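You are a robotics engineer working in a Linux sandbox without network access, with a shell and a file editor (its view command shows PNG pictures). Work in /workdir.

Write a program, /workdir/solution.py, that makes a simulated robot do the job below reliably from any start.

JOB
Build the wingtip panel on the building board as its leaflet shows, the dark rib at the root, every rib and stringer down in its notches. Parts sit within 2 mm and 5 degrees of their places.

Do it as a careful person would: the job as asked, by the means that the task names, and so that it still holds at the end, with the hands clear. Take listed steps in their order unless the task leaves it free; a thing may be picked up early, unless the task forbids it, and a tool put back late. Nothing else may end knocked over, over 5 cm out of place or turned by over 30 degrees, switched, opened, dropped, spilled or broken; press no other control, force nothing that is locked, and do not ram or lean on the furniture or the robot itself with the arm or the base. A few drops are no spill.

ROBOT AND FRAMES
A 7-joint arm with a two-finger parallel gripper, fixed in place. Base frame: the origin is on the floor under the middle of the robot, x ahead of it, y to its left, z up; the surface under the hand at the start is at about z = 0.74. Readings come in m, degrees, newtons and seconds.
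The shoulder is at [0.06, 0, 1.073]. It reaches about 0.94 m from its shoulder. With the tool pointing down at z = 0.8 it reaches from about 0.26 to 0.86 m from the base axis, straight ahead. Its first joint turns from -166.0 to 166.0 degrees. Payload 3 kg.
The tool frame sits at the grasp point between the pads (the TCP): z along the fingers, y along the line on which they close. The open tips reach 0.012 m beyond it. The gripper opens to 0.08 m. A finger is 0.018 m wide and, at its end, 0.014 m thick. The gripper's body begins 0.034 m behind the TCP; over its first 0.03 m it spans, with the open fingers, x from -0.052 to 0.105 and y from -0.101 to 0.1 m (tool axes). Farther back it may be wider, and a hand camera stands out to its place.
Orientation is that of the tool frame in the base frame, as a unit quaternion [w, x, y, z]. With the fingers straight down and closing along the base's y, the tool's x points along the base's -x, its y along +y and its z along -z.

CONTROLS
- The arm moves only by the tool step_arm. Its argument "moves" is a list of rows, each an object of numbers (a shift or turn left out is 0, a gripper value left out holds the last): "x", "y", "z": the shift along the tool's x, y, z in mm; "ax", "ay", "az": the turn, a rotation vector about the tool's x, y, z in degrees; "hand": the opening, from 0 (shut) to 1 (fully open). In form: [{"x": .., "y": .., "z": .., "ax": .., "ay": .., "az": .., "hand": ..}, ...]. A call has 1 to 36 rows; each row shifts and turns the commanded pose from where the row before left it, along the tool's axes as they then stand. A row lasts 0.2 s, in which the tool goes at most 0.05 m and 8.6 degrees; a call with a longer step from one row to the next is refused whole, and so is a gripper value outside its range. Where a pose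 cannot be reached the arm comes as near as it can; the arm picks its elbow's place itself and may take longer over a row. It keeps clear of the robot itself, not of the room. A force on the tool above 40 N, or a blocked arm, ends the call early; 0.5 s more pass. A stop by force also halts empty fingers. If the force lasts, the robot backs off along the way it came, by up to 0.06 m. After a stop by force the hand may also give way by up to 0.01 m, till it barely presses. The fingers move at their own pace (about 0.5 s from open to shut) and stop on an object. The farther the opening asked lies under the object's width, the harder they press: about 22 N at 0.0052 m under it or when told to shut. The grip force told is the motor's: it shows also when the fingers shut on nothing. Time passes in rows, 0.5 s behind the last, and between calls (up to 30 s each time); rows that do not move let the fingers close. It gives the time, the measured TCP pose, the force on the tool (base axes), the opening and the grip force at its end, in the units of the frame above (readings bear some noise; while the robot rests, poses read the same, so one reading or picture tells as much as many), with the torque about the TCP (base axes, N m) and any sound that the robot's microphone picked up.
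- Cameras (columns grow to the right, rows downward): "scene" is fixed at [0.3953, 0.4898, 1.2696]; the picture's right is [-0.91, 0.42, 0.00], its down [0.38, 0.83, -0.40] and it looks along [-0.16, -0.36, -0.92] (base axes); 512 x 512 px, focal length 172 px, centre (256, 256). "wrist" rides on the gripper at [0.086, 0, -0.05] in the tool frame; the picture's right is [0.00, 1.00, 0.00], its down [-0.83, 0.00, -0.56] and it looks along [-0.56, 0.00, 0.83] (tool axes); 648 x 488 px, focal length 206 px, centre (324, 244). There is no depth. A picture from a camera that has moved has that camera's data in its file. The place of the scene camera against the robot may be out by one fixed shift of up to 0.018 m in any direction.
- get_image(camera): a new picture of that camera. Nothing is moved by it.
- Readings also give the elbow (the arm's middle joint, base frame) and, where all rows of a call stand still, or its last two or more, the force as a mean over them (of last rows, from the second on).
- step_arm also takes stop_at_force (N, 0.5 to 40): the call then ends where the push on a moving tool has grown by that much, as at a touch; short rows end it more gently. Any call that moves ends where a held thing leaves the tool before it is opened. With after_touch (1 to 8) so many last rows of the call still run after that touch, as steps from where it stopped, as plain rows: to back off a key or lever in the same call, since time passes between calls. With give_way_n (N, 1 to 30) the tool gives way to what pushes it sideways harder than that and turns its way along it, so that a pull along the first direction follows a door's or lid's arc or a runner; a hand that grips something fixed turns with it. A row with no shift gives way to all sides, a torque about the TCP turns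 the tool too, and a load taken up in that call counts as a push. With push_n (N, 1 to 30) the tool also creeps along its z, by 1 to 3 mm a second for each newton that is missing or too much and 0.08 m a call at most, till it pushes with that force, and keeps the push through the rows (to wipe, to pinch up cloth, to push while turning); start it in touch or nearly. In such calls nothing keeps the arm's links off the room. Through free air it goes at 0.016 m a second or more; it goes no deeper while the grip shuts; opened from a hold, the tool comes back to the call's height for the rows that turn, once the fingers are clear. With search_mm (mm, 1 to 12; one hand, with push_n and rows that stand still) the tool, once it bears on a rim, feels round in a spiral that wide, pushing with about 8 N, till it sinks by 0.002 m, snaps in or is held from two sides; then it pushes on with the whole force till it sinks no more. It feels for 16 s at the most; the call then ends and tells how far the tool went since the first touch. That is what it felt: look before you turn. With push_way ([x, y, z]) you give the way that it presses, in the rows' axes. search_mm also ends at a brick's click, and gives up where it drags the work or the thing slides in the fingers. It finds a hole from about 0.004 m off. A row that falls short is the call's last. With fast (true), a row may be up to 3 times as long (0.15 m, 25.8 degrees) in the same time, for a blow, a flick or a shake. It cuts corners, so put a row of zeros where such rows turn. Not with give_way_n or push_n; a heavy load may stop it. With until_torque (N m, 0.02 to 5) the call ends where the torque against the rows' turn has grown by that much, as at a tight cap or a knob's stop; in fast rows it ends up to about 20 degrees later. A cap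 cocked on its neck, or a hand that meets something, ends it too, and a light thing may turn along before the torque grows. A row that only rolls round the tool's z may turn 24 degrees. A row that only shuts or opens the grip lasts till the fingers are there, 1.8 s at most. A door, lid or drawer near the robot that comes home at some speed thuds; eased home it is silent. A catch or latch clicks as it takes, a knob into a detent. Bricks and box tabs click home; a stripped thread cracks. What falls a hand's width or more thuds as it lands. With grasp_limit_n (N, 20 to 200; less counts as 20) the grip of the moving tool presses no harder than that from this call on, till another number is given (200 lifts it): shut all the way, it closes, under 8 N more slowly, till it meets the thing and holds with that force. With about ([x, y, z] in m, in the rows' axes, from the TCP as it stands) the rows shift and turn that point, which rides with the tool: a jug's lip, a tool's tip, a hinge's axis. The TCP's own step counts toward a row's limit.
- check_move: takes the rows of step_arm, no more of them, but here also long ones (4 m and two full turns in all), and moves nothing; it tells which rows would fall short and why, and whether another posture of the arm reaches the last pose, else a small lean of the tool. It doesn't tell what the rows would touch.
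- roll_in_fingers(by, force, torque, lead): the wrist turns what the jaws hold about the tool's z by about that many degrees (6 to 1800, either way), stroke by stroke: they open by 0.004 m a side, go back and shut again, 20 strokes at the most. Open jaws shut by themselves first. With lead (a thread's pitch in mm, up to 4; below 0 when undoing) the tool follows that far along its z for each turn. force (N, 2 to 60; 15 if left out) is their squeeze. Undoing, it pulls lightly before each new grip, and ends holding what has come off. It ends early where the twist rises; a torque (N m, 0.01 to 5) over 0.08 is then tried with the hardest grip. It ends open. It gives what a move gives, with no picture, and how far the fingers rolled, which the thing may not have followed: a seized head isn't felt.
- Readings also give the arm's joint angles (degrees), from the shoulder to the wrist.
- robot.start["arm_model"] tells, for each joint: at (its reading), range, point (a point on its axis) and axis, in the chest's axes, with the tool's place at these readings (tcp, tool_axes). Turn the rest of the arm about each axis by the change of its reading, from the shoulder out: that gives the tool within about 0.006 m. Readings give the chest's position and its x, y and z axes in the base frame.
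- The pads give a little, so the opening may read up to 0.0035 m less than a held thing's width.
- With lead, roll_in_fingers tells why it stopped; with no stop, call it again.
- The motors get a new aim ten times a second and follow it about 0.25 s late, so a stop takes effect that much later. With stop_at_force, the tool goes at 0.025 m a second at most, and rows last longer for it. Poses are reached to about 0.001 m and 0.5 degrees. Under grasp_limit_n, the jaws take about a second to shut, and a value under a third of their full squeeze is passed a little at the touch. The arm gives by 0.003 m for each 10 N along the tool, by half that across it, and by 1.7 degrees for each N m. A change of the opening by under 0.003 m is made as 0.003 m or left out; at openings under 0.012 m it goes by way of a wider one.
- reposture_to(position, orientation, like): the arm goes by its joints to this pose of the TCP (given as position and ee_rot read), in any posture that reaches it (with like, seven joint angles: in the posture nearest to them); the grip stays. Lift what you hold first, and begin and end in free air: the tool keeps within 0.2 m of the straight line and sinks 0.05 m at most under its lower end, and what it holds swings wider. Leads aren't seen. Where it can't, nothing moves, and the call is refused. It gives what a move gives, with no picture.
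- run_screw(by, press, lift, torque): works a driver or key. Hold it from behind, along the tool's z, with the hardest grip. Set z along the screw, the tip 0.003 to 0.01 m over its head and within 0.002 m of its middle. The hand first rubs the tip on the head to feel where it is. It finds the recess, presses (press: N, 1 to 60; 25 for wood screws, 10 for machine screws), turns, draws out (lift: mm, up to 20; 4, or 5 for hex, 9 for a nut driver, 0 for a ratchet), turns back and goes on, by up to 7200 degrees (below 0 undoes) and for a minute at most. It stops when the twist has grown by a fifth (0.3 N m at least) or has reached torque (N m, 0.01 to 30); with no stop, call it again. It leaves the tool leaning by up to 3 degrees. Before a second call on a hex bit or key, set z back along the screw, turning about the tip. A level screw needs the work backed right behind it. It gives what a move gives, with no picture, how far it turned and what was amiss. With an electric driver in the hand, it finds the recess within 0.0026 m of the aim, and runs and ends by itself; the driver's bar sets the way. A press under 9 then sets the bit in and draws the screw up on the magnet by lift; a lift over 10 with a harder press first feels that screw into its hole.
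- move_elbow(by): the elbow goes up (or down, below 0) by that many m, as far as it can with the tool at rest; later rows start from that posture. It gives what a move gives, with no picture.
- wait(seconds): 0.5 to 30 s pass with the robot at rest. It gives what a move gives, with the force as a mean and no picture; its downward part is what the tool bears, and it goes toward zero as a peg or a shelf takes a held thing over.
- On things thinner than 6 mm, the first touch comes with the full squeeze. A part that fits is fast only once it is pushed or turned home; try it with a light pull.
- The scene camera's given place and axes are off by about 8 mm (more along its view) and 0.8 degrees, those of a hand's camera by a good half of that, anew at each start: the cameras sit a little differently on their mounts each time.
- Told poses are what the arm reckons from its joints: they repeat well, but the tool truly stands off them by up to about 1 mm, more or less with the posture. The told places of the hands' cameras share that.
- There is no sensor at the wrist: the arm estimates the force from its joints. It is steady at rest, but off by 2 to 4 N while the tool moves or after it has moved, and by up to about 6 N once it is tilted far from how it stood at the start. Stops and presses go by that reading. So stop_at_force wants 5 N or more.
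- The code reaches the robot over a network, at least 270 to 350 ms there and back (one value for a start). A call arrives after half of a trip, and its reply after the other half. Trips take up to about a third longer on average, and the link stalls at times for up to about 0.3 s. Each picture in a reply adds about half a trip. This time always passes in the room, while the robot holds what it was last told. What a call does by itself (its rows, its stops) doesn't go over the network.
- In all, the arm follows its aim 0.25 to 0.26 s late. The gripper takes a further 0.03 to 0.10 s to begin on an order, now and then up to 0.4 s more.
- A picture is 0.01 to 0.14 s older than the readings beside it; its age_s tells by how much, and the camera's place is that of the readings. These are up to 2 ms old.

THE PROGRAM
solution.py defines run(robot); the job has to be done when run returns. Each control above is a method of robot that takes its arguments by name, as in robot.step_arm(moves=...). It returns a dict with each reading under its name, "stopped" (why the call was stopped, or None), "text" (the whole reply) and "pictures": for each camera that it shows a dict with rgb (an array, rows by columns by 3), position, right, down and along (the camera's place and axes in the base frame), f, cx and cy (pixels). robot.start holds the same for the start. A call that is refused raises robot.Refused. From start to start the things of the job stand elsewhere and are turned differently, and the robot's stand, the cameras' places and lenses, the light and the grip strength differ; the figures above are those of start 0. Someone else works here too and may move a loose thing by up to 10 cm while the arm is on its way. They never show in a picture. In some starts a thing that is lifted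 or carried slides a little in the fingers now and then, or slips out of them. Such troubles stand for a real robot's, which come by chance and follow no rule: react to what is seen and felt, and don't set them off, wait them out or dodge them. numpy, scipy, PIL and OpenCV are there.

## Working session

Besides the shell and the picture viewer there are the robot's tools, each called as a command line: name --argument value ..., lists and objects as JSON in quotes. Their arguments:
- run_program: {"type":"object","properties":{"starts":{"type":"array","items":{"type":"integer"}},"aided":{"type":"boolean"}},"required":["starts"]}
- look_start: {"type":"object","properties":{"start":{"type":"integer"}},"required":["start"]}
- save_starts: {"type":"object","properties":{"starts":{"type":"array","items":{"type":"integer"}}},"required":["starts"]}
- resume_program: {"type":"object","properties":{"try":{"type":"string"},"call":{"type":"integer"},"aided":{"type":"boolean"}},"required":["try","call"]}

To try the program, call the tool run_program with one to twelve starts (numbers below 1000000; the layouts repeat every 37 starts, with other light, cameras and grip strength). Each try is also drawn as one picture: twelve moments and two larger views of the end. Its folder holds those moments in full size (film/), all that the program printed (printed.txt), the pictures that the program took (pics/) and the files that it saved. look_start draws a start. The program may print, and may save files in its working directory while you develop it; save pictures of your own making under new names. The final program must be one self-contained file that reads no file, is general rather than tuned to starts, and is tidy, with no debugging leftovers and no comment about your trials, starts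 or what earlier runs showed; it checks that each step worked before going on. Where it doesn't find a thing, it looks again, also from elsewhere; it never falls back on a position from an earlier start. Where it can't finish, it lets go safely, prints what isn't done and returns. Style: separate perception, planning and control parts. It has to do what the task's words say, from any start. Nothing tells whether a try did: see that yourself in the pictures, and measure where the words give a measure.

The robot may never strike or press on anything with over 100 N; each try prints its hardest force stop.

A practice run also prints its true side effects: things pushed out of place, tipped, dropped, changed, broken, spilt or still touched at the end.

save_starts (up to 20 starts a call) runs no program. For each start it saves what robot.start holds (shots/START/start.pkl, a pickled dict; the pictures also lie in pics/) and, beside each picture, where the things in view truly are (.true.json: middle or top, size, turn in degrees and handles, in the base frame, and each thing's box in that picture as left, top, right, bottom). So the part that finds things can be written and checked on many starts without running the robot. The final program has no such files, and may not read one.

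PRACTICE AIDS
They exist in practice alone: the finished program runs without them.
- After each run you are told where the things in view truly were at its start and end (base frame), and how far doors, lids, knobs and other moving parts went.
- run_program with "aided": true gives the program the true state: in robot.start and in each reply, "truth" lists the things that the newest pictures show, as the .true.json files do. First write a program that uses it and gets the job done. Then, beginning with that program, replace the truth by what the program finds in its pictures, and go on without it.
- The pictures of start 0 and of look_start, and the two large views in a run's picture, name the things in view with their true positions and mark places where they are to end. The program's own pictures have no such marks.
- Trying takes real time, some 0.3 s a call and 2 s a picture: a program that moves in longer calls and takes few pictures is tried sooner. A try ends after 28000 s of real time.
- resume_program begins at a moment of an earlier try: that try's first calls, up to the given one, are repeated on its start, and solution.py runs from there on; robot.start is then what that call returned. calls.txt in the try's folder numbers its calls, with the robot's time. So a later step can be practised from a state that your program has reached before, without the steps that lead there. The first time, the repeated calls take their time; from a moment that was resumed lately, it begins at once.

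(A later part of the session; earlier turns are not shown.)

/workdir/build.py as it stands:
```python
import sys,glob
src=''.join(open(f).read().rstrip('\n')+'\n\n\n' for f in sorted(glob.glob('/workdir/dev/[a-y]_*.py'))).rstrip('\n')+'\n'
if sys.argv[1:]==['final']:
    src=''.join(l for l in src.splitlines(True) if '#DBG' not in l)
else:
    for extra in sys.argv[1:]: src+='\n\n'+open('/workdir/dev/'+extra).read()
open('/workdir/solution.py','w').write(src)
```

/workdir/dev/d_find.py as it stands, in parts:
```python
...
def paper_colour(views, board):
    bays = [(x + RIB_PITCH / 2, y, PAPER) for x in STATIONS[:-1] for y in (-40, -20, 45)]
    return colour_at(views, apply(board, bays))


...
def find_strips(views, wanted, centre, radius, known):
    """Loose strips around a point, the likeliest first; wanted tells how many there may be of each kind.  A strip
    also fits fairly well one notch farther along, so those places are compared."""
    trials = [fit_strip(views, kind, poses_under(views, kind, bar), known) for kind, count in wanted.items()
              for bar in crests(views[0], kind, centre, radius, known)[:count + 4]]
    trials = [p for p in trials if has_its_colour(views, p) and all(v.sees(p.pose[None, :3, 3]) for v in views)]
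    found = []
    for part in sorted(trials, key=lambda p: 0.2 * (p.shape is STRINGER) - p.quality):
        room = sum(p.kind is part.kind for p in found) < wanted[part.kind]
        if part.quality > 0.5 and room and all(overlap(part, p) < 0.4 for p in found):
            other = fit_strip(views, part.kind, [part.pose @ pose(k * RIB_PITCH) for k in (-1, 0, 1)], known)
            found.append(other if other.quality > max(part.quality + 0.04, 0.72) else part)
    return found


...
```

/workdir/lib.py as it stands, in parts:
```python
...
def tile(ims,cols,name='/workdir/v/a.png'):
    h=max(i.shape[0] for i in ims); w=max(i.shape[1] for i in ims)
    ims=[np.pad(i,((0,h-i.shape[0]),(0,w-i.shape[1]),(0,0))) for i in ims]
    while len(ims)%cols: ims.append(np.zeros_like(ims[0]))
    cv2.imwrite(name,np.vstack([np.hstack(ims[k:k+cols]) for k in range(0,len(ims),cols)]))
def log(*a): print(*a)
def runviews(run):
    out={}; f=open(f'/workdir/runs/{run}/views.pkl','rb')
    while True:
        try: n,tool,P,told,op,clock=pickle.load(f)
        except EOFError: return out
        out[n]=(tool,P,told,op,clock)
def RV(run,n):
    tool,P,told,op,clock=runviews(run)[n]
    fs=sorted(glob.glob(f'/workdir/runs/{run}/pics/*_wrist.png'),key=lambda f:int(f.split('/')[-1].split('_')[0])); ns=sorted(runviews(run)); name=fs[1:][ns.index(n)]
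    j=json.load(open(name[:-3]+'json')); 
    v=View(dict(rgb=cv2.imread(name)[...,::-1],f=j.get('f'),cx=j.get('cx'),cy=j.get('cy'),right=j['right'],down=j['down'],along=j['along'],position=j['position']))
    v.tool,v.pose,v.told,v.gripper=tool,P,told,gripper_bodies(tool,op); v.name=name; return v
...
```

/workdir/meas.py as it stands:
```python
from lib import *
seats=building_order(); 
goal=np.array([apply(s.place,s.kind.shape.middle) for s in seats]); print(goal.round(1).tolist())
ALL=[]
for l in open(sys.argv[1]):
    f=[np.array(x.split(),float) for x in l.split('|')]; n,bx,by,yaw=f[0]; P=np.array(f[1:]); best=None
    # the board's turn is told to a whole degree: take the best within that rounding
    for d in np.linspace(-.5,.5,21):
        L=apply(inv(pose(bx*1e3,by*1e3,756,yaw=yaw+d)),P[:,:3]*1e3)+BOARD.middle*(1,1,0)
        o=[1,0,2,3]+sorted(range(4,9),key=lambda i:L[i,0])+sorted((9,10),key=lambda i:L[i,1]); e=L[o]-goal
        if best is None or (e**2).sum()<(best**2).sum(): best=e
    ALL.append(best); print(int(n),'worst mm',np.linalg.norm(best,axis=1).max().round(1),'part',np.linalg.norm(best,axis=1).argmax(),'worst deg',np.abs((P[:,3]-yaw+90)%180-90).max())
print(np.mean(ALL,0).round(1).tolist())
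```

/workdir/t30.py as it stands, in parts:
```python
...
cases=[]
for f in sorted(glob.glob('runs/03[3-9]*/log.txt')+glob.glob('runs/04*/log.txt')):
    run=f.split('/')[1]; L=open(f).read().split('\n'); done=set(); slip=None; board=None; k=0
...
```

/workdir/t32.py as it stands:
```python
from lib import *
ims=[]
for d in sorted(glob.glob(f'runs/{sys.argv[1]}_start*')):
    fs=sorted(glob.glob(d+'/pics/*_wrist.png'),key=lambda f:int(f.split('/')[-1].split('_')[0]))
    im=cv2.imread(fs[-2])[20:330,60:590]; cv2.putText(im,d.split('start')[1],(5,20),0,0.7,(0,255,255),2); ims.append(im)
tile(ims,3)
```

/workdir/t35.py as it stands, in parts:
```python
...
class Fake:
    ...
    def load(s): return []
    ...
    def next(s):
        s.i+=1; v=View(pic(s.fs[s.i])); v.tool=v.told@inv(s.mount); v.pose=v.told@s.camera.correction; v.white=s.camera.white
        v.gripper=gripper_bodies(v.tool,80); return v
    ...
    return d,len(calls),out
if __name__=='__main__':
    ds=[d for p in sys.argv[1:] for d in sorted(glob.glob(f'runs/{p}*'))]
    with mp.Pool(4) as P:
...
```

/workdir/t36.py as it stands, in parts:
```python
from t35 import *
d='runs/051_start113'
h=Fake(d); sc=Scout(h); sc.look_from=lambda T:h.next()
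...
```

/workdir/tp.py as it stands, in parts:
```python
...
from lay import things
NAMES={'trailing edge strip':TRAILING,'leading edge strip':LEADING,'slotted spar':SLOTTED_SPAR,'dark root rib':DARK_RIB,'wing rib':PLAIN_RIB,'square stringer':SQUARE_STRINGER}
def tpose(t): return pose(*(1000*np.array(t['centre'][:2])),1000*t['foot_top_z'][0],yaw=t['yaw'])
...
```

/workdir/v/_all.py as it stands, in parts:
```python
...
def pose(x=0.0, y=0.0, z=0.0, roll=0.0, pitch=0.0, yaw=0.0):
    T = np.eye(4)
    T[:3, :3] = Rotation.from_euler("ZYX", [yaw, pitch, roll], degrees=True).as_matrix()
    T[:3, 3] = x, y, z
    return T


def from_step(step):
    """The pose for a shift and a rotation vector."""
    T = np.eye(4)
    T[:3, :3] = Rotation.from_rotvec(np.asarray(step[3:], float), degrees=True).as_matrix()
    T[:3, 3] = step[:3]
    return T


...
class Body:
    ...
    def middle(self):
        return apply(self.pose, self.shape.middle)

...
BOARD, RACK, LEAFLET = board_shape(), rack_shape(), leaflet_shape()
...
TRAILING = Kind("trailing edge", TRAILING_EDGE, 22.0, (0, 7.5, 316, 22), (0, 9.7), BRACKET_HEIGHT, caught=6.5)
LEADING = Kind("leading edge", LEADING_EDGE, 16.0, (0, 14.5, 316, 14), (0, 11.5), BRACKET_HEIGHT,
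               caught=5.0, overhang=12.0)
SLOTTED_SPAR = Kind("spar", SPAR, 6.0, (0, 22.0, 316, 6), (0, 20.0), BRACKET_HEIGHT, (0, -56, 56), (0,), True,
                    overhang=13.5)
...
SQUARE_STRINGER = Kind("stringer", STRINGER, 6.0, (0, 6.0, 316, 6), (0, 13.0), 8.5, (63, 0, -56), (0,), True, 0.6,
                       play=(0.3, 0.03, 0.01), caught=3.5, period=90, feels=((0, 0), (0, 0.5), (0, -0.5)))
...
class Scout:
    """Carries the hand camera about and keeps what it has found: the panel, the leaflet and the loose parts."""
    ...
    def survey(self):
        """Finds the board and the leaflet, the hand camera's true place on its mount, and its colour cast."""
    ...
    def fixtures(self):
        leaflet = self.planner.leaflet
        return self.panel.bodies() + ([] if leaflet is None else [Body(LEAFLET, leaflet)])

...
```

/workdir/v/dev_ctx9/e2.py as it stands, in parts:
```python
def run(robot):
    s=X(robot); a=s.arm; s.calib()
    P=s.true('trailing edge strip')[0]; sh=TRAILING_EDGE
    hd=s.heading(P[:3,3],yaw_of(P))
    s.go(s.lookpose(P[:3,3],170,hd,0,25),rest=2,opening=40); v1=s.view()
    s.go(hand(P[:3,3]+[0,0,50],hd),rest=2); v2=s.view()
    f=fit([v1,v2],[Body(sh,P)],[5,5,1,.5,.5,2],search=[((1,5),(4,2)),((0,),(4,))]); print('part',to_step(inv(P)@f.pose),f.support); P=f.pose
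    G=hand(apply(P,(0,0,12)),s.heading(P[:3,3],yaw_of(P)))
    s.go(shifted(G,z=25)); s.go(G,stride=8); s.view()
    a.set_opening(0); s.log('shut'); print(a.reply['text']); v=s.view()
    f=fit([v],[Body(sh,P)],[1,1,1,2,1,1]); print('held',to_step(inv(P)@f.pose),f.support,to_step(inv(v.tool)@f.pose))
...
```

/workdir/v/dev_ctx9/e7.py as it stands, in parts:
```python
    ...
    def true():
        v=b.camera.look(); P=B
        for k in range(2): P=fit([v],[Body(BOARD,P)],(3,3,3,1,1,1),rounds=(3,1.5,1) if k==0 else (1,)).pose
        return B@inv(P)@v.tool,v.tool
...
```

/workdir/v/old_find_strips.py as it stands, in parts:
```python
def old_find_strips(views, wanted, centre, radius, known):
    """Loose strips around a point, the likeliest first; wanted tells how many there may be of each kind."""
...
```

```bash
cd /workdir && cat > t37.py <<'EOF'
from lib import *
import lib, re, multiprocessing as mp
lib.log=lambda *a: None
exec(open('v/old_find_strips.py').read())
NAMES={'leading edge strip':LEADING,'trailing edge strip':TRAILING,'slotted spar':SLOTTED_SPAR,'square stringer':SQUARE_STRINGER}
def one(d):
    run=d.split('/')[-1]; n=int(run.split('start')[1])
    try: L=open(d+'/log.txt').read()
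    except FileNotFoundError: return []
    L=L.split('] grip')[0]; num=lambda s:np.array(s.split(),float)
    m=re.search(r'calibration \[.*?\] \S+ \[(.*?)\] (\S+)',L)
    if not m: return []
    board=pose(*num(m[1]),yaw=float(m[2])); known=[Body(BOARD,board)]
    m=re.search(r'leaflet ([\d.]+) \[(.*?)\]',L)
    if m and float(m[1])>0.6: known.append(Body(LEAFLET,board@from_step(num(m[2]))))
    truth=[(NAMES[t['name']],1000*np.array(t['centre'])) for t in json.load(open(f'shots/{n%37}/pics/000_scene.true.json'))['things'] if t['name'] in NAMES]
    if len(truth)<5: return []
    ns=sorted(runviews(run)); out=[]
    white=paper_colour([RV(run,k) for k in ns[2:4]],board)
    for m in re.finditer(r'\[(\d+)\] scan \[(.*?)\]',L):
        i=ns.index(int(m[1])-1); views=[RV(run,k) for k in ns[i-1:i+1]]
        for v in views: v.white=white
        wanted=Counter({TRAILING:1,LEADING:1,SLOTTED_SPAR:1,SQUARE_STRINGER:2}); res=[]
        for f in (old_find_strips,find_strips):
            res.append([(p.kind.name[:4],round(p.quality,2),int(min(np.linalg.norm(p.middle-c) for k,c in truth if k is p.kind))) for p in f(views,wanted,num(m[2]),330,known)])
        out.append((run,res))
    return out
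def safe(d):
    try: return one(d)
    except Exception as e: return [(d,repr(e))]
if __name__=='__main__':
    ds=[d for p in sys.argv[1:] for d in sorted(glob.glob(f'runs/{p}*'))]; C=Counter()
    with mp.Pool(2) as P:
        for out in P.imap(safe,ds):
            for run,res in out:
                if isinstance(res,str): print(run,res); continue
                for o,n in zip(*res):
                    for tag,x in (('old',o),('new',n)): C[tag,'used' if x[1]>0.62 else 'low','ok' if x[2]<7 else 'bad']+=1
                    if o[2]>=7 or n[2]>=7 or abs(o[1]-n[1])>0.1: print(run,o,n,flush=True)
    print(sorted(C.items()))
EOF
cat > t38.py <<'EOF'
from t35 import *
exec(open('v/old_find_strips.py').read())
h=Fake('runs/051_start113'); sc=Scout(h); sc.look_from=lambda T:h.next(); sc.survey()
h.i=[int(f.split('/')[-1][:3]) for f in h.fs].index(29)-1; views=[h.next(),h.next()]
for c in ((650,200,754),(700,150,754),(620,230,754),(740,100,754)):
  for f in (old_find_strips,find_strips):
    print([(p.kind.name[:4],p.middle[:2].round(0).tolist(),round(float(p.quality),2)) for p in f(views,Counter({TRAILING:1,LEADING:1,SLOTTED_SPAR:1,SQUARE_STRINGER:2}),np.array(c),330,sc.fixtures())])
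EOF
OMP_NUM_THREADS=1 python3 t38.py; OMP_NUM_THREADS=1 timeout 500 python3 t37.py 050 049 044 043 040 039 | sed 's/np.float64//g'
```

```text
[('trai', [651.0, 217.0], 0.84), ('spar', [746.0, 89.0], 0.82), ('stri', [699.0, 162.0], 0.83), ('stri', [677.0, 187.0], 0.76)]
[('trai', [651.0, 217.0], 0.84), ('spar', [746.0, 89.0], 0.82), ('stri', [699.0, 162.0], 0.83), ('stri', [677.0, 187.0], 0.76)]
[('trai', [651.0, 217.0], 0.83), ('spar', [746.0, 89.0], 0.81), ('stri', [699.0, 162.0], 0.77), ('lead', [588.0, 229.0], 0.55), ('stri', [677.0, 187.0], 0.74)]
[('trai', [651.0, 217.0], 0.83), ('spar', [746.0, 89.0], 0.81), ('stri', [699.0, 162.0], 0.77), ('lead', [586.0, 226.0], 0.81), ('stri', [677.0, 187.0], 0.74)]
[('trai', [651.0, 217.0], 0.84), ('spar', [746.0, 89.0], 0.82), ('stri', [699.0, 162.0], 0.79), ('stri', [677.0, 187.0], 0.76), ('lead', [588.0, 228.0], 0.55)]
[('trai', [651.0, 217.0], 0.84), ('spar', [746.0, 89.0], 0.82), ('stri', [699.0, 162.0], 0.79), ('stri', [677.0, 187.0], 0.76), ('lead', [586.0, 226.0], 0.8)]
[('trai', [651.0, 217.0], 0.83), ('spar', [746.0, 89.0], 0.82), ('stri', [699.0, 162.0], 0.8), ('stri', [677.0, 187.0], 0.77), ('lead', [588.0, 229.0], 0.53)]
[('trai', [651.0, 217.0], 0.83), ('spar', [746.0, 89.0], 0.82), ('stri', [699.0, 162.0], 0.8), ('stri', [677.0, 187.0], 0.77), ('lead', [586.0, 226.0], 0.81)]
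050_start31 ('spar', (0.58), 93) ('spar', (0.58), 93)
050_start59 ('trai', (0.81), 1) ('trai', (0.94), 1)
044_start20 ('spar', (0.62), 98) ('spar', (0.62), 98)
044_start23 ('stri', (0.62), 654) ('stri', (0.62), 654)
044_start23 ('trai', (0.52), 2) ('trai', (0.85), 2)
043_start5 ('lead', (0.7), 56) ('lead', (0.88), 2)
043_start5 ('trai', (0.59), 55) ('trai', (0.84), 2)
043_start9 ('trai', (0.59), 1) ('trai', (0.91), 1)
043_start9 ('spar', (0.54), 91) ('spar', (0.54), 91)
040_start61 ('trai', (0.67), 1) ('trai', (0.9), 1)
040_start64 ('spar', (0.55), 102) ('spar', (0.55), 102)
040_start66 ('trai', (0.75), 1) ('trai', (0.91), 1)
040_start66 ('stri', (0.57), 8) ('stri', (0.9), 0)
040_start67 ('trai', (0.68), 0) ('trai', (0.88), 1)
039_start49 ('trai', (0.68), 0) ('trai', (0.91), 0)
039_start50 ('trai', (0.65), 2) ('trai', (0.77), 2)
039_start51 ('trai', (0.75), 1) ('trai', (0.86), 1)
039_start58 ('stri', (0.55), 575) ('stri', (0.55), 575)
039_start58 ('stri', (0.53), 691) ('stri', (0.53), 691)
039_start58 ('trai', (0.53), 2) ('trai', (0.89), 1)
039_start58 ('lead', (0.53), 112) ('lead', (0.53), 112)
039_start58 ('trai', (0.54), 1) ('trai', (0.8), 2)
039_start58 ('lead', (0.7), 3) ('lead', (0.74), 55)
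039_start58 ('stri', (0.5), 2) ('stri', (0.78), 2)
039_start59 ('spar', (0.5), 115) ('spar', (0.5), 115)
[(('new', 'low', 'bad'), 9), (('new', 'low', 'ok'), 1), (('new', 'used', 'bad'), 1), (('new', 'used', 'ok'), 263), (('old', 'low', 'bad'), 11), (('old', 'low', 'ok'), 6), (('old', 'used', 'bad'), 1), (('old', 'used', 'ok'), 256)]
```

```bash
cd /workdir && sed -i 's/max(part.quality + 0.04, 0.72)/max(part.quality + 0.08, 0.76)/' dev/d_find.py && OMP_NUM_THREADS=1 timeout 570 python3 t37.py 039_start58 043_start5 036 037 038 041 042 031 029 027 | sed 's/np.float64//g' | awk '{n=split($0,a,/[ ,()]+/)} /^\[/ || /\), [0-9][0-9]+\)/'
```

```text
039_start58 ('stri', (0.55), 575) ('stri', (0.55), 575)
039_start58 ('stri', (0.53), 691) ('stri', (0.53), 691)
039_start58 ('lead', (0.53), 112) ('lead', (0.53), 112)
043_start5 ('lead', (0.7), 56) ('lead', (0.88), 2)
043_start5 ('trai', (0.59), 55) ('trai', (0.84), 2)
037_start6 ('trai', (0.63), 56) ('trai', (0.87), 1)
037_start6 ('spar', (0.59), 55) ('spar', (0.84), 0)
037_start8 ('lead', (0.7), 57) ('lead', (0.84), 2)
031_start42 ('stri', (0.58), 47) ('stri', (0.58), 47)
031_start45 ('spar', (0.54), 107) ('spar', (0.54), 107)
031_start45 ('stri', (0.53), 66) ('stri', (0.53), 66)
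031_start45 ('stri', (0.55), 710) ('stri', (0.55), 710)
031_start45 ('stri', (0.53), 561) ('stri', (0.53), 561)
029_start31 ('spar', (0.53), 125) ('spar', (0.53), 125)
```

```bash
cd /workdir && python3 build.py final && python3 chk.py v; cp solution.py v/final_c.py
```

```text
never loaded ['_']
undefined []
2119 lines; long 0
```

run_program --starts '[150,121,122,123,124,125,126,127,128,129,130,131]'

```text
start 150: the program ran to its end; ended at 628 s after 371 calls; force stops 0; side effects: none; picture: runs/052_start150/film.png
truly, at the start (base frame, m): building board middle [0.467, 0.436, 0.752], turned -47.0 degrees; leading edge strip middle [0.585, 0.227, 0.763], turned 46.0 degrees; trailing edge strip middle [0.649, 0.217, 0.759], turned 41.0 degrees; slotted spar middle [0.744, 0.089, 0.759], turned 23.0 degrees; dark root rib middle [0.252, 0.709, 0.763], turned -13.0 degrees; wing rib middle [0.186, 0.724, 0.763], turned -13.0 degrees; wing rib middle [0.153, 0.732, 0.763], turned -13.0 degrees; wing rib middle [0.219, 0.717, 0.763], turned -13.0 degrees; wing rib middle [0.285, 0.701, 0.763], turned -13.0 degrees; square stringer middle [0.676, 0.187, 0.757], turned 41.0 degrees; square stringer middle [0.698, 0.162, 0.757], turned 41.0 degrees; strip rest middle [0.669, 0.194, 0.751], turned 41.0 degrees
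truly, at the end (base frame, m): building board middle [0.467, 0.436, 0.752], turned -47.0 degrees; leading edge strip middle [0.521, 0.486, 0.765], turned -47.0 degrees; trailing edge strip middle [0.413, 0.385, 0.761], turned -47.0 degrees; slotted spar middle [0.482, 0.449, 0.767], turned 133.0 degrees; dark root rib middle [0.373, 0.539, 0.771], turned -47.0 degrees; wing rib middle [0.564, 0.334, 0.771], turned -47.0 degrees; wing rib middle [0.411, 0.498, 0.771], turned -47.0 degrees; wing rib middle [0.449, 0.457, 0.771], turned -47.0 degrees; wing rib middle [0.488, 0.416, 0.771], turned -47.0 degrees; wing rib middle [0.526, 0.375, 0.771], turned -47.0 degrees; square stringer middle [0.453, 0.423, 0.775], turned 133.0 degrees; square stringer middle [0.501, 0.467, 0.781], turned 133.0 degrees; strip rest middle [0.669, 0.194, 0.751], turned 41.0 degrees; leaflet middle [0.641, 0.592, 0.873], turned -45.0 degrees
the panel is built

start 121: the program ran to its end; ended at 546 s after 344 calls; force stops 0; side effects: none; picture: runs/052_start121/film.png
truly, at the start (base frame, m): building board middle [0.461, 0.454, 0.752], turned -44.0 degrees; leading edge strip middle [0.686, 0.27, 0.763], turned 49.0 degrees; trailing edge strip middle [0.72, 0.241, 0.759], turned 49.0 degrees; slotted spar middle [0.802, 0.17, 0.765], turned 49.0 degrees; dark root rib middle [0.237, 0.699, 0.763], turned -31.0 degrees; wing rib middle [0.179, 0.735, 0.763], turned -31.0 degrees; wing rib middle [0.15, 0.752, 0.763], turned -31.0 degrees; wing rib middle [0.208, 0.717, 0.763], turned -31.0 degrees; wing rib middle [0.266, 0.682, 0.763], turned -31.0 degrees; wing rib middle [0.295, 0.664, 0.763], turned -31.0 degrees; square stringer middle [0.751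, 0.214, 0.757], turned 49.0 degrees; square stringer middle [0.776, 0.193, 0.757], turned 49.0 degrees; strip rest middle [0.743, 0.221, 0.751], turned 49.0 degrees
truly, at the end (base frame, m): building board middle [0.461, 0.454, 0.752], turned -44.0 degrees; leading edge strip middle [0.512, 0.507, 0.765], turned -44.0 degrees; trailing edge strip middle [0.409, 0.401, 0.761], turned -44.0 degrees; slotted spar middle [0.475, 0.469, 0.767], turned 136.0 degrees; dark root rib middle [0.361, 0.553, 0.771], turned -44.0 degrees; wing rib middle [0.561, 0.358, 0.771], turned -44.0 degrees; wing rib middle [0.402, 0.514, 0.771], turned -44.0 degrees; wing rib middle [0.482, 0.436, 0.771], turned -44.0 degrees; wing rib middle [0.442, 0.475, 0.771], turned -44.0 degrees; wing rib middle [0.522, 0.397, 0.771], turned -44.0 degrees; square stringer middle [0.447, 0.44, 0.775], turned 136.0 degrees; square stringer middle [0.492, 0.487, 0.781], turned 136.0 degrees; leaflet middle [0.63, 0.645, 0.873], turned -40.0 degrees; strip rest middle [0.743, 0.221, 0.751], turned 49.0 degrees
the panel is built

start 122: the program ran to its end; ended at 539 s after 353 calls; force stops 0; side effects: none; picture: runs/052_start122/film.png
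truly, at the start (base frame, m): building board middle [0.539, 0.515, 0.752], turned -47.0 degrees; leading edge strip middle [0.734, 0.328, 0.763], turned 36.0 degrees; trailing edge strip middle [0.761, 0.291, 0.759], turned 36.0 degrees; slotted spar middle [0.824, 0.204, 0.765], turned 36.0 degrees; dark root rib middle [0.304, 0.716, 0.763], turned -54.0 degrees; wing rib middle [0.264, 0.771, 0.763], turned -54.0 degrees; wing rib middle [0.244, 0.798, 0.763], turned -54.0 degrees; wing rib middle [0.284, 0.743, 0.763], turned -54.0 degrees; wing rib middle [0.324, 0.688, 0.763], turned -54.0 degrees; wing rib middle [0.344, 0.661, 0.763], turned -54.0 degrees; square stringer middle [0.784, 0.259, 0.757], turned 36.0 degrees; square stringer middle [0.804, 0.232, 0.757], turned 36.0 degrees
truly, at the end (base frame, m): building board middle [0.539, 0.515, 0.752], turned -47.0 degrees; leading edge strip middle [0.594, 0.566, 0.765], turned -47.0 degrees; trailing edge strip middle [0.485, 0.465, 0.761], turned -47.0 degrees; slotted spar middle [0.554, 0.529, 0.767], turned 133.0 degrees; dark root rib middle [0.444, 0.618, 0.771], turned -47.0 degrees; wing rib middle [0.597, 0.454, 0.771], turned -47.0 degrees; wing rib middle [0.521, 0.536, 0.771], turned -47.0 degrees; wing rib middle [0.559, 0.495, 0.771], turned -47.0 degrees; wing rib middle [0.636, 0.413, 0.771], turned -47.0 degrees; wing rib middle [0.482, 0.577, 0.771], turned -47.0 degrees; square stringer middle [0.571, 0.546, 0.781], turned 133.0 degrees; square stringer middle [0.524, 0.502, 0.775], turned 133.0 degrees; strip rest middle [0.778, 0.267, 0.751], turned 36.0 degrees; leaflet middle [0.731, 0.705, 0.873], turned -45.0 degrees
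the panel is built

start 123: the program ran to its end; ended at 764 s after 493 calls; force stops 0; side effects: none; picture: runs/052_start123/film.png
truly, at the start (base frame, m): building board middle [0.388, 0.439, 0.752], turned 142.0 degrees; leading edge strip middle [0.627, 0.285, 0.763], turned 53.0 degrees; trailing edge strip middle [0.663, 0.258, 0.759], turned 53.0 degrees; slotted spar middle [0.749, 0.193, 0.765], turned 53.0 degrees; dark root rib middle [0.253, 0.744, 0.763], turned -41.0 degrees; wing rib middle [0.202, 0.789, 0.763], turned -41.0 degrees; wing rib middle [0.177, 0.812, 0.763], turned -41.0 degrees; wing rib middle [0.228, 0.767, 0.763], turned -41.0 degrees; wing rib middle [0.279, 0.722, 0.763], turned -41.0 degrees; wing rib middle [0.304, 0.699, 0.763], turned -41.0 degrees; square stringer middle [0.695, 0.234, 0.757], turned 53.0 degrees; square stringer middle [0.722, 0.214, 0.757], turned 53.0 degrees; rib holder middle [0.241, 0.756, 0.747], turned -41.0 degrees
truly, at the end (base frame, m): building board middle [0.388, 0.439, 0.752], turned 142.0 degrees; leading edge strip middle [0.342, 0.38, 0.765], turned 142.0 degrees; trailing edge strip middle [0.434, 0.497, 0.761], turned 142.0 degrees; slotted spar middle [0.376, 0.423, 0.767], turned 142.0 degrees; dark root rib middle [0.498, 0.352, 0.771], turned 142.0 degrees; wing rib middle [0.322, 0.49, 0.771], turned 142.0 degrees; wing rib middle [0.366, 0.456, 0.771], turned 142.0 degrees; wing rib middle [0.278, 0.525, 0.771], turned 142.0 degrees; wing rib middle [0.41, 0.421, 0.771], turned 142.0 degrees; wing rib middle [0.454, 0.386, 0.771], turned 142.0 degrees; square stringer middle [0.401, 0.455, 0.775], turned 142.0 degrees; square stringer middle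 [0.362, 0.404, 0.781], turned 142.0 degrees; leaflet middle [0.596, 0.639, 0.873], turned -45.0 degrees; strip rest middle [0.687, 0.24, 0.751], turned 53.0 degrees; rib holder middle [0.24, 0.756, 0.747], turned -42.0 degrees
the stringer does not go into its seat
the panel is built

start 124: the program ran to its end; ended at 529 s after 322 calls; force stops 0; side effects: none; picture: runs/052_start124/film.png
truly, at the start (base frame, m): building board middle [0.381, 0.504, 0.752], turned -49.0 degrees; leading edge strip middle [0.624, 0.367, 0.763], turned 56.0 degrees; trailing edge strip middle [0.661, 0.341, 0.759], turned 56.0 degrees; slotted spar middle [0.782, 0.329, 0.762], turned 55.0 degrees; dark root rib middle [0.157, 0.744, 0.763], turned -24.0 degrees; wing rib middle [0.095, 0.772, 0.763], turned -24.0 degrees; wing rib middle [0.064, 0.786, 0.763], turned -24.0 degrees; wing rib middle [0.126, 0.758, 0.763], turned -24.0 degrees; wing rib middle [0.188, 0.731, 0.763], turned -24.0 degrees; wing rib middle [0.219, 0.717, 0.763], turned -24.0 degrees; square stringer middle [0.694, 0.319, 0.757], turned 56.0 degrees; square stringer middle [0.721, 0.3, 0.757], turned 56.0 degrees; strip rest middle [0.686, 0.325, 0.751], turned 56.0 degrees
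truly, at the end (base frame, m): building board middle [0.381, 0.504, 0.752], turned -49.0 degrees; leading edge strip middle [0.437, 0.552, 0.765], turned -49.0 degrees; trailing edge strip middle [0.324, 0.456, 0.761], turned -49.0 degrees; slotted spar middle [0.396, 0.517, 0.767], turned 130.0 degrees; dark root rib middle [0.291, 0.611, 0.771], turned -50.0 degrees; wing rib middle [0.4, 0.483, 0.771], turned -50.0 degrees; wing rib middle [0.327, 0.568, 0.771], turned -50.0 degrees; wing rib middle [0.473, 0.398, 0.771], turned -49.0 degrees; wing rib middle [0.436, 0.441, 0.771], turned -49.0 degrees; wing rib middle [0.363, 0.526, 0.771], turned -50.0 degrees; square stringer middle [0.366, 0.491, 0.775], turned 131.0 degrees; square stringer middle [0.415, 0.534, 0.781], turned 130.0 degrees; leaflet middle [0.546, 0.68, 0.873], turned -43.0 degrees; strip rest middle [0.686, 0.325, 0.751], turned 56.0 degrees
the panel is built

start 125: the program ran to its end; ended at 500 s after 304 calls; force stops 0; side effects: none; picture: runs/052_start125/film.png
truly, at the start (base frame, m): building board middle [0.471, 0.413, 0.752], turned -136.0 degrees; leading edge strip middle [0.594, 0.307, 0.763], turned 48.0 degrees; trailing edge strip middle [0.628, 0.277, 0.759], turned 48.0 degrees; slotted spar middle [0.708, 0.205, 0.765], turned 48.0 degrees; dark root rib middle [0.207, 0.656, 0.763], turned -57.0 degrees; wing rib middle [0.17, 0.713, 0.763], turned -57.0 degrees; wing rib middle [0.151, 0.742, 0.763], turned -57.0 degrees; wing rib middle [0.189, 0.685, 0.763], turned -57.0 degrees; wing rib middle [0.226, 0.628, 0.763], turned -57.0 degrees; wing rib middle [0.244, 0.599, 0.763], turned -57.0 degrees; square stringer middle [0.657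, 0.25, 0.757], turned 48.0 degrees; square stringer middle [0.682, 0.228, 0.757], turned 48.0 degrees; rib holder middle [0.198, 0.67, 0.747], turned -57.0 degrees; leaflet middle [0.646, 0.665, 0.873], turned -45.0 degrees
truly, at the end (base frame, m): building board middle [0.471, 0.413, 0.752], turned -136.0 degrees; leading edge strip middle [0.522, 0.36, 0.765], turned -136.0 degrees; trailing edge strip middle [0.42, 0.467, 0.761], turned -136.0 degrees; slotted spar middle [0.485, 0.399, 0.767], turned 44.0 degrees; dark root rib middle [0.574, 0.509, 0.771], turned -136.0 degrees; wing rib middle [0.533, 0.47, 0.771], turned -136.0 degrees; wing rib middle [0.493, 0.432, 0.771], turned -137.0 degrees; wing rib middle [0.411, 0.354, 0.771], turned -136.0 degrees; wing rib middle [0.452, 0.393, 0.771], turned -136.0 degrees; wing rib middle [0.371, 0.316, 0.771], turned -136.0 degrees; square stringer middle [0.504, 0.381, 0.781], turned 44.0 degrees; square stringer middle [0.458, 0.427, 0.775], turned 44.0 degrees; strip rest middle [0.65, 0.257, 0.751], turned 48.0 degrees; rib holder middle [0.198, 0.67, 0.747], turned -57.0 degrees; leaflet middle [0.646, 0.665, 0.873], turned -45.0 degrees
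the panel is built

start 126: the program ran to its end; ended at 593 s after 387 calls; force stops 0; side effects: none; picture: runs/052_start126/film.png
truly, at the start (base frame, m): building board middle [0.549, 0.086, 0.752], turned -96.0 degrees; leading edge strip middle [0.532, -0.17, 0.763], turned 4.0 degrees; trailing edge strip middle [0.536, -0.215, 0.759], turned 4.0 degrees; slotted spar middle [0.543, -0.323, 0.765], turned 4.0 degrees; dark root rib middle [0.616, 0.427, 0.763], turned -80.0 degrees; wing rib middle [0.605, 0.494, 0.763], turned -80.0 degrees; wing rib middle [0.599, 0.527, 0.763], turned -80.0 degrees; wing rib middle [0.61, 0.46, 0.763], turned -80.0 degrees; wing rib middle [0.622, 0.393, 0.763], turned -80.0 degrees; wing rib middle [0.628, 0.36, 0.763], turned -80.0 degrees; square stringer middle [0.538, -0.255, 0.757], turned 4.0 degrees; square stringer middle [0.541, -0.288, 0.757], turned 4.0 degrees; strip rest middle [0.538, -0.245, 0.751], turned 4.0 degrees
truly, at the end (base frame, m): building board middle [0.549, 0.086, 0.752], turned -96.0 degrees; leading edge strip middle [0.622, 0.078, 0.765], turned -96.0 degrees; trailing edge strip middle [0.475, 0.094, 0.761], turned -96.0 degrees; slotted spar middle [0.569, 0.084, 0.767], turned 83.0 degrees; dark root rib middle [0.566, 0.225, 0.771], turned -97.0 degrees; wing rib middle [0.56, 0.169, 0.771], turned -97.0 degrees; wing rib middle [0.547, 0.058, 0.771], turned -97.0 degrees; wing rib middle [0.54, 0.003, 0.771], turned -97.0 degrees; wing rib middle [0.534, -0.053, 0.771], turned -97.0 degrees; wing rib middle [0.553, 0.114, 0.771], turned -97.0 degrees; square stringer middle [0.529, 0.088, 0.775], turned 83.0 degrees; square stringer middle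 [0.594, 0.081, 0.781], turned 83.0 degrees; leaflet middle [0.806, 0.098, 0.873], turned -86.0 degrees; strip rest middle [0.538, -0.245, 0.751], turned 4.0 degrees; rib holder middle [0.613, 0.444, 0.747], turned -80.0 degrees
the panel is built

start 127: the program ran to its end; ended at 514 s after 322 calls; force stops 0; side effects: none; picture: runs/052_start127/film.png
truly, at the start (base frame, m): building board middle [0.368, 0.501, 0.752], turned -45.0 degrees; leading edge strip middle [0.638, 0.363, 0.763], turned -143.0 degrees; trailing edge strip middle [0.589, 0.267, 0.759], turned 38.0 degrees; slotted spar middle [0.657, 0.183, 0.765], turned 38.0 degrees; dark root rib middle [0.188, 0.753, 0.763], turned -35.0 degrees; wing rib middle [0.132, 0.791, 0.763], turned -35.0 degrees; wing rib middle [0.104, 0.811, 0.763], turned -35.0 degrees; wing rib middle [0.16, 0.772, 0.763], turned -35.0 degrees; wing rib middle [0.216, 0.733, 0.763], turned -35.0 degrees; wing rib middle [0.244, 0.714, 0.763], turned -35.0 degrees; square stringer middle [0.614, 0.236, 0.757], turned 38.0 degrees; square stringer middle [0.635, 0.21, 0.757], turned 38.0 degrees; rib holder middle [0.174, 0.762, 0.747], turned -35.0 degrees
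truly, at the end (base frame, m): building board middle [0.368, 0.501, 0.752], turned -45.0 degrees; leading edge strip middle [0.42, 0.553, 0.765], turned -45.0 degrees; trailing edge strip middle [0.315, 0.449, 0.761], turned -45.0 degrees; slotted spar middle [0.382, 0.515, 0.767], turned 135.0 degrees; dark root rib middle [0.27, 0.601, 0.771], turned -45.0 degrees; wing rib middle [0.468, 0.403, 0.771], turned -45.0 degrees; wing rib middle [0.309, 0.562, 0.771], turned -45.0 degrees; wing rib middle [0.428, 0.443, 0.771], turned -45.0 degrees; wing rib middle [0.349, 0.522, 0.771], turned -45.0 degrees; wing rib middle [0.388, 0.482, 0.771], turned -45.0 degrees; square stringer middle [0.4, 0.533, 0.781], turned 135.0 degrees; square stringer middle [0.354, 0.487, 0.775], turned 135.0 degrees; leaflet middle [0.561, 0.674, 0.873], turned -45.0 degrees; strip rest middle [0.608, 0.244, 0.751], turned 38.0 degrees
the panel is built

start 128: the program ran to its end; ended at 553 s after 352 calls; force stops 0; side effects: none; picture: runs/052_start128/film.png
truly, at the start (base frame, m): building board middle [0.313, 0.429, 0.752], turned -54.0 degrees; leading edge strip middle [0.601, 0.334, 0.763], turned 30.0 degrees; trailing edge strip middle [0.624, 0.295, 0.759], turned 30.0 degrees; slotted spar middle [0.677, 0.202, 0.765], turned 30.0 degrees; dark root rib middle [0.088, 0.663, 0.763], turned -71.0 degrees; wing rib middle [0.066, 0.727, 0.763], turned -71.0 degrees; wing rib middle [0.055, 0.759, 0.763], turned -71.0 degrees; wing rib middle [0.077, 0.695, 0.763], turned -71.0 degrees; wing rib middle [0.099, 0.631, 0.763], turned -71.0 degrees; wing rib middle [0.109, 0.598, 0.763], turned -71.0 degrees; square stringer middle [0.643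, 0.261, 0.757], turned 30.0 degrees; square stringer middle [0.66, 0.232, 0.757], turned 30.0 degrees; leaflet middle [0.457, 0.708, 0.873], turned -45.0 degrees; strip rest middle [0.639, 0.269, 0.751], turned 30.0 degrees
truly, at the end (base frame, m): building board middle [0.313, 0.429, 0.752], turned -54.0 degrees; leading edge strip middle [0.373, 0.472, 0.765], turned -54.0 degrees; trailing edge strip middle [0.252, 0.386, 0.761], turned -54.0 degrees; slotted spar middle [0.329, 0.441, 0.767], turned 126.0 degrees; dark root rib middle [0.232, 0.544, 0.771], turned -54.0 degrees; wing rib middle [0.395, 0.316, 0.771], turned -55.0 degrees; wing rib middle [0.33, 0.407, 0.771], turned -54.0 degrees; wing rib middle [0.363, 0.362, 0.771], turned -54.0 degrees; wing rib middle [0.265, 0.498, 0.771], turned -55.0 degrees; wing rib middle [0.298, 0.453, 0.771], turned -55.0 degrees; square stringer middle [0.296, 0.419, 0.775], turned 126.0 degrees; square stringer middle [0.349, 0.456, 0.781], turned 126.0 degrees; strip rest middle [0.638, 0.27, 0.751], turned 30.0 degrees; leaflet middle [0.457, 0.708, 0.873], turned -45.0 degrees
the panel is built

start 129: the program ran to its end; ended at 580 s after 341 calls; force stops 0; side effects: none; picture: runs/052_start129/film.png
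truly, at the start (base frame, m): building board middle [0.44, 0.465, 0.752], turned -45.0 degrees; leading edge strip middle [0.586, 0.264, 0.763], turned 46.0 degrees; trailing edge strip middle [0.618, 0.233, 0.759], turned 46.0 degrees; slotted spar middle [0.725, 0.128, 0.751], turned 46.0 degrees; dark root rib middle [0.138, 0.616, 0.763], turned -82.0 degrees; wing rib middle [0.128, 0.683, 0.763], turned -82.0 degrees; wing rib middle [0.123, 0.717, 0.763], turned -82.0 degrees; wing rib middle [0.133, 0.649, 0.763], turned -82.0 degrees; wing rib middle [0.143, 0.582, 0.763], turned -82.0 degrees; wing rib middle [0.148, 0.549, 0.763], turned -82.0 degrees; square stringer middle [0.647, 0.205, 0.757], turned 46.0 degrees; square stringer middle [0.671, 0.182, 0.757], turned 46.0 degrees; leaflet middle [0.605, 0.63, 0.873], turned -46.0 degrees; rib holder middle [0.135, 0.633, 0.747], turned -82.0 degrees
truly, at the end (base frame, m): building board middle [0.44, 0.465, 0.752], turned -45.0 degrees; leading edge strip middle [0.492, 0.518, 0.765], turned -45.0 degrees; trailing edge strip middle [0.387, 0.413, 0.761], turned -45.0 degrees; slotted spar middle [0.454, 0.479, 0.767], turned 135.0 degrees; dark root rib middle [0.341, 0.565, 0.771], turned -45.0 degrees; wing rib middle [0.46, 0.447, 0.771], turned -45.0 degrees; wing rib middle [0.421, 0.486, 0.771], turned -45.0 degrees; wing rib middle [0.381, 0.526, 0.771], turned -45.0 degrees; wing rib middle [0.539, 0.367, 0.771], turned -45.0 degrees; wing rib middle [0.5, 0.407, 0.771], turned -45.0 degrees; square stringer middle [0.425, 0.452, 0.775], turned 135.0 degrees; square stringer middle [0.472, 0.497, 0.781], turned 135.0 degrees; strip rest middle [0.64, 0.212, 0.751], turned 46.0 degrees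; leaflet middle [0.605, 0.63, 0.873], turned -46.0 degrees
the panel is built

start 130: the program ran to its end; ended at 481 s after 312 calls; force stops 0; side effects: none; picture: runs/052_start130/film.png
truly, at the start (base frame, m): building board middle [0.412, 0.532, 0.752], turned -46.0 degrees; leading edge strip middle [0.618, 0.327, 0.763], turned 40.0 degrees; trailing edge strip middle [0.647, 0.293, 0.759], turned 40.0 degrees; slotted spar middle [0.552, 0.375, 0.751], turned 46.0 degrees; dark root rib middle [0.117, 0.694, 0.763], turned -26.0 degrees; wing rib middle [0.056, 0.724, 0.763], turned -26.0 degrees; wing rib middle [0.026, 0.739, 0.763], turned -26.0 degrees; wing rib middle [0.087, 0.709, 0.763], turned -26.0 degrees; wing rib middle [0.148, 0.679, 0.763], turned -26.0 degrees; wing rib middle [0.178, 0.663, 0.763], turned -26.0 degrees; square stringer middle [0.673, 0.262, 0.757], turned 40.0 degrees; square stringer middle [0.694, 0.237, 0.757], turned 40.0 degrees; rib holder middle [0.102, 0.701, 0.747], turned -26.0 degrees
truly, at the end (base frame, m): building board middle [0.412, 0.532, 0.752], turned -46.0 degrees; leading edge strip middle [0.465, 0.584, 0.765], turned -46.0 degrees; trailing edge strip middle [0.358, 0.481, 0.761], turned -46.0 degrees; slotted spar middle [0.426, 0.546, 0.767], turned 134.0 degrees; dark root rib middle [0.315, 0.633, 0.771], turned -46.0 degrees; wing rib middle [0.471, 0.473, 0.771], turned -46.0 degrees; wing rib middle [0.354, 0.593, 0.771], turned -46.0 degrees; wing rib middle [0.51, 0.433, 0.771], turned -46.0 degrees; wing rib middle [0.432, 0.513, 0.771], turned -46.0 degrees; wing rib middle [0.393, 0.553, 0.771], turned -46.0 degrees; square stringer middle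 [0.444, 0.564, 0.781], turned 134.0 degrees; square stringer middle [0.397, 0.519, 0.775], turned 134.0 degrees; leaflet middle [0.597, 0.71, 0.873], turned -45.0 degrees; strip rest middle [0.666, 0.27, 0.751], turned 40.0 degrees
the panel is built

start 131: the program ran to its end; ended at 536 s after 338 calls; force stops 0; side effects: none; picture: runs/052_start131/film.png
truly, at the start (base frame, m): building board middle [0.352, 0.413, 0.752], turned -47.0 degrees; leading edge strip middle [0.552, 0.246, 0.763], turned 45.0 degrees; trailing edge strip middle [0.583, 0.214, 0.759], turned 45.0 degrees; slotted spar middle [0.697, 0.084, 0.751], turned -127.0 degrees; dark root rib middle [0.17, 0.669, 0.763], turned -27.0 degrees; wing rib middle [0.109, 0.7, 0.763], turned -27.0 degrees; wing rib middle [0.079, 0.715, 0.763], turned -27.0 degrees; wing rib middle [0.14, 0.684, 0.763], turned -27.0 degrees; wing rib middle [0.2, 0.653, 0.763], turned -27.0 degrees; wing rib middle [0.231, 0.638, 0.763], turned -27.0 degrees; square stringer middle [0.612, 0.186, 0.757], turned 45.0 degrees; square stringer middle [0.635, 0.162, 0.757], turned 45.0 degrees; leaflet middle [0.535, 0.631, 0.873], turned -46.0 degrees; rib holder middle [0.155, 0.676, 0.747], turned -27.0 degrees
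truly, at the end (base frame, m): building board middle [0.352, 0.413, 0.752], turned -47.0 degrees; leading edge strip middle [0.405, 0.463, 0.765], turned -47.0 degrees; trailing edge strip middle [0.297, 0.362, 0.761], turned -47.0 degrees; slotted spar middle [0.366, 0.427, 0.767], turned -47.0 degrees; dark root rib middle [0.257, 0.516, 0.771], turned -47.0 degrees; wing rib middle [0.41, 0.352, 0.771], turned -47.0 degrees; wing rib middle [0.295, 0.475, 0.771], turned -47.0 degrees; wing rib middle [0.448, 0.312, 0.771], turned -47.0 degrees; wing rib middle [0.372, 0.393, 0.771], turned -47.0 degrees; wing rib middle [0.333, 0.434, 0.771], turned -47.0 degrees; square stringer middle [0.385, 0.444, 0.781], turned 133.0 degrees; square stringer middle [0.338, 0.399, 0.775], turned 133.0 degrees; strip rest middle [0.604, 0.193, 0.751], turned 45.0 degrees; leaflet middle [0.535, 0.631, 0.873], turned -46.0 degrees
the panel is built
```

```bash
cd /workdir && cat > v/m52.txt <<'EOF'
150 .467 .436 -47|.521 .486 .765 -47|.413 .385 .761 -47|.482 .449 .767 133|.373 .539 .771 -47|.564 .334 .771 -47|.411 .498 .771 -47|.449 .457 .771 -47|.488 .416 .771 -47|.526 .375 .771 -47|.453 .423 .775 133|.501 .467 .781 133
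121 .461 .454 -44|.512 .507 .765 -44|.409 .401 .761 -44|.475 .469 .767 136|.361 .553 .771 -44|.561 .358 .771 -44|.402 .514 .771 -44|.482 .436 .771 -44|.442 .475 .771 -44|.522 .397 .771 -44|.447 .44 .775 136|.492 .487 .781 136
122 .539 .515 -47|.594 .566 .765 -47|.485 .465 .761 -47|.554 .529 .767 133|.444 .618 .771 -47|.597 .454 .771 -47|.521 .536 .771 -47|.559 .495 .771 -47|.636 .413 .771 -47|.482 .577 .771 -47|.571 .546 .781 133|.524 .502 .775 133
123 .388 .439 142|.342 .38 .765 142|.434 .497 .761 142|.376 .423 .767 142|.498 .352 .771 142|.322 .49 .771 142|.366 .456 .771 142|.278 .525 .771 142|.41 .421 .771 142|.454 .386 .771 142|.401 .455 .775 142|.362 .404 .781 142
124 .381 .504 -49|.437 .552 .765 -49|.324 .456 .761 -49|.396 .517 .767 130|.291 .611 .771 -50|.4 .483 .771 -50|.327 .568 .771 -50|.473 .398 .771 -49|.436 .441 .771 -49|.363 .526 .771 -50|.366 .491 .775 131|.415 .534 .781 130
125 .471 .413 -136|.522 .36 .765 -136|.42 .467 .761 -136|.485 .399 .767 44|.574 .509 .771 -136|.533 .47 .771 -136|.493 .432 .771 -137|.411 .354 .771 -136|.452 .393 .771 -136|.371 .316 .771 -136|.504 .381 .781 44|.458 .427 .775 44
126 .549 .086 -96|.622 .078 .765 -96|.475 .094 .761 -96|.569 .084 .767 83|.566 .225 .771 -97|.56 .169 .771 -97|.547 .058 .771 -97|.54 .003 .771 -97|.534 -.053 .771 -97|.553 .114 .771 -97|.529 .088 .775 83|.594 .081 .781 83
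127 .368 .501 -45|.42 .553 .765 -45|.315 .449 .761 -45|.382 .515 .767 135|.27 .601 .771 -45|.468 .403 .771 -45|.309 .562 .771 -45|.428 .443 .771 -45|.349 .522 .771 -45|.388 .482 .771 -45|.4 .533 .781 135|.354 .487 .775 135
128 .313 .429 -54|.373 .472 .765 -54|.252 .386 .761 -54|.329 .441 .767 126|.232 .544 .771 -54|.395 .316 .771 -55|.33 .407 .771 -54|.363 .362 .771 -54|.265 .498 .771 -55|.298 .453 .771 -55|.296 .419 .775 126|.349 .456 .781 126
129 .44 .465 -45|.492 .518 .765 -45|.387 .413 .761 -45|.454 .479 .767 135|.341 .565 .771 -45|.46 .447 .771 -45|.421 .486 .771 -45|.381 .526 .771 -45|.539 .367 .771 -45|.5 .407 .771 -45|.425 .452 .775 135|.472 .497 .781 135
130 .412 .532 -46|.465 .584 .765 -46|.358 .481 .761 -46|.426 .546 .767 134|.315 .633 .771 -46|.471 .473 .771 -46|.354 .593 .771 -46|.51 .433 .771 -46|.432 .513 .771 -46|.393 .553 .771 -46|.444 .564 .781 134|.397 .519 .775 134
131 .352 .413 -47|.405 .463 .765 -47|.297 .362 .761 -47|.366 .427 .767 -47|.257 .516 .771 -47|.41 .352 .771 -47|.295 .475 .771 -47|.448 .312 .771 -47|.372 .393 .771 -47|.333 .434 .771 -47|.385 .444 .781 133|.338 .399 .775 133
EOF
python3 meas.py v/m52.txt | sed -n 2,13p; python3 t32.py 052; python3 - <<'EOF'
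from lib import *
a=cv2.imread('v/a.png'); cv2.imwrite('v/b.png',cv2.resize(a,None,fx=.7,fy=.7,interpolation=cv2.INTER_AREA))
d='runs/052_start123'
fs=sorted(glob.glob(d+'/pics/*_wrist.png'),key=lambda f:int(f.split('/')[-1].split('_')[0]))
n=len(fs); sel=[fs[i] for i in np.linspace(n-95,n-6,12).astype(int)]
ims=[]
for f in sel:
    im=cv2.imread(f)[40:340,130:510].copy(); cv2.putText(im,f.split('/')[-1][:3],(5,20),0,0.7,(0,255,255),2); ims.append(im)
tile(ims,4)
EOF
```

```text
150 worst mm 1.2 part 10 worst deg 0.0
121 worst mm 1.4 part 8 worst deg 0.0
122 worst mm 1.2 part 1 worst deg 0.0
123 worst mm 1.8 part 10 worst deg 0.0
124 worst mm 0.9 part 0 worst deg 1.0
125 worst mm 2.1 part 10 worst deg 1.0
126 worst mm 0.8 part 1 worst deg 1.0
127 worst mm 0.9 part 4 worst deg 0.0
128 worst mm 1.8 part 9 worst deg 1.0
129 worst mm 1.4 part 9 worst deg 0.0
130 worst mm 1.2 part 0 worst deg 0.0
131 worst mm 1.3 part 1 worst deg 0.0
```

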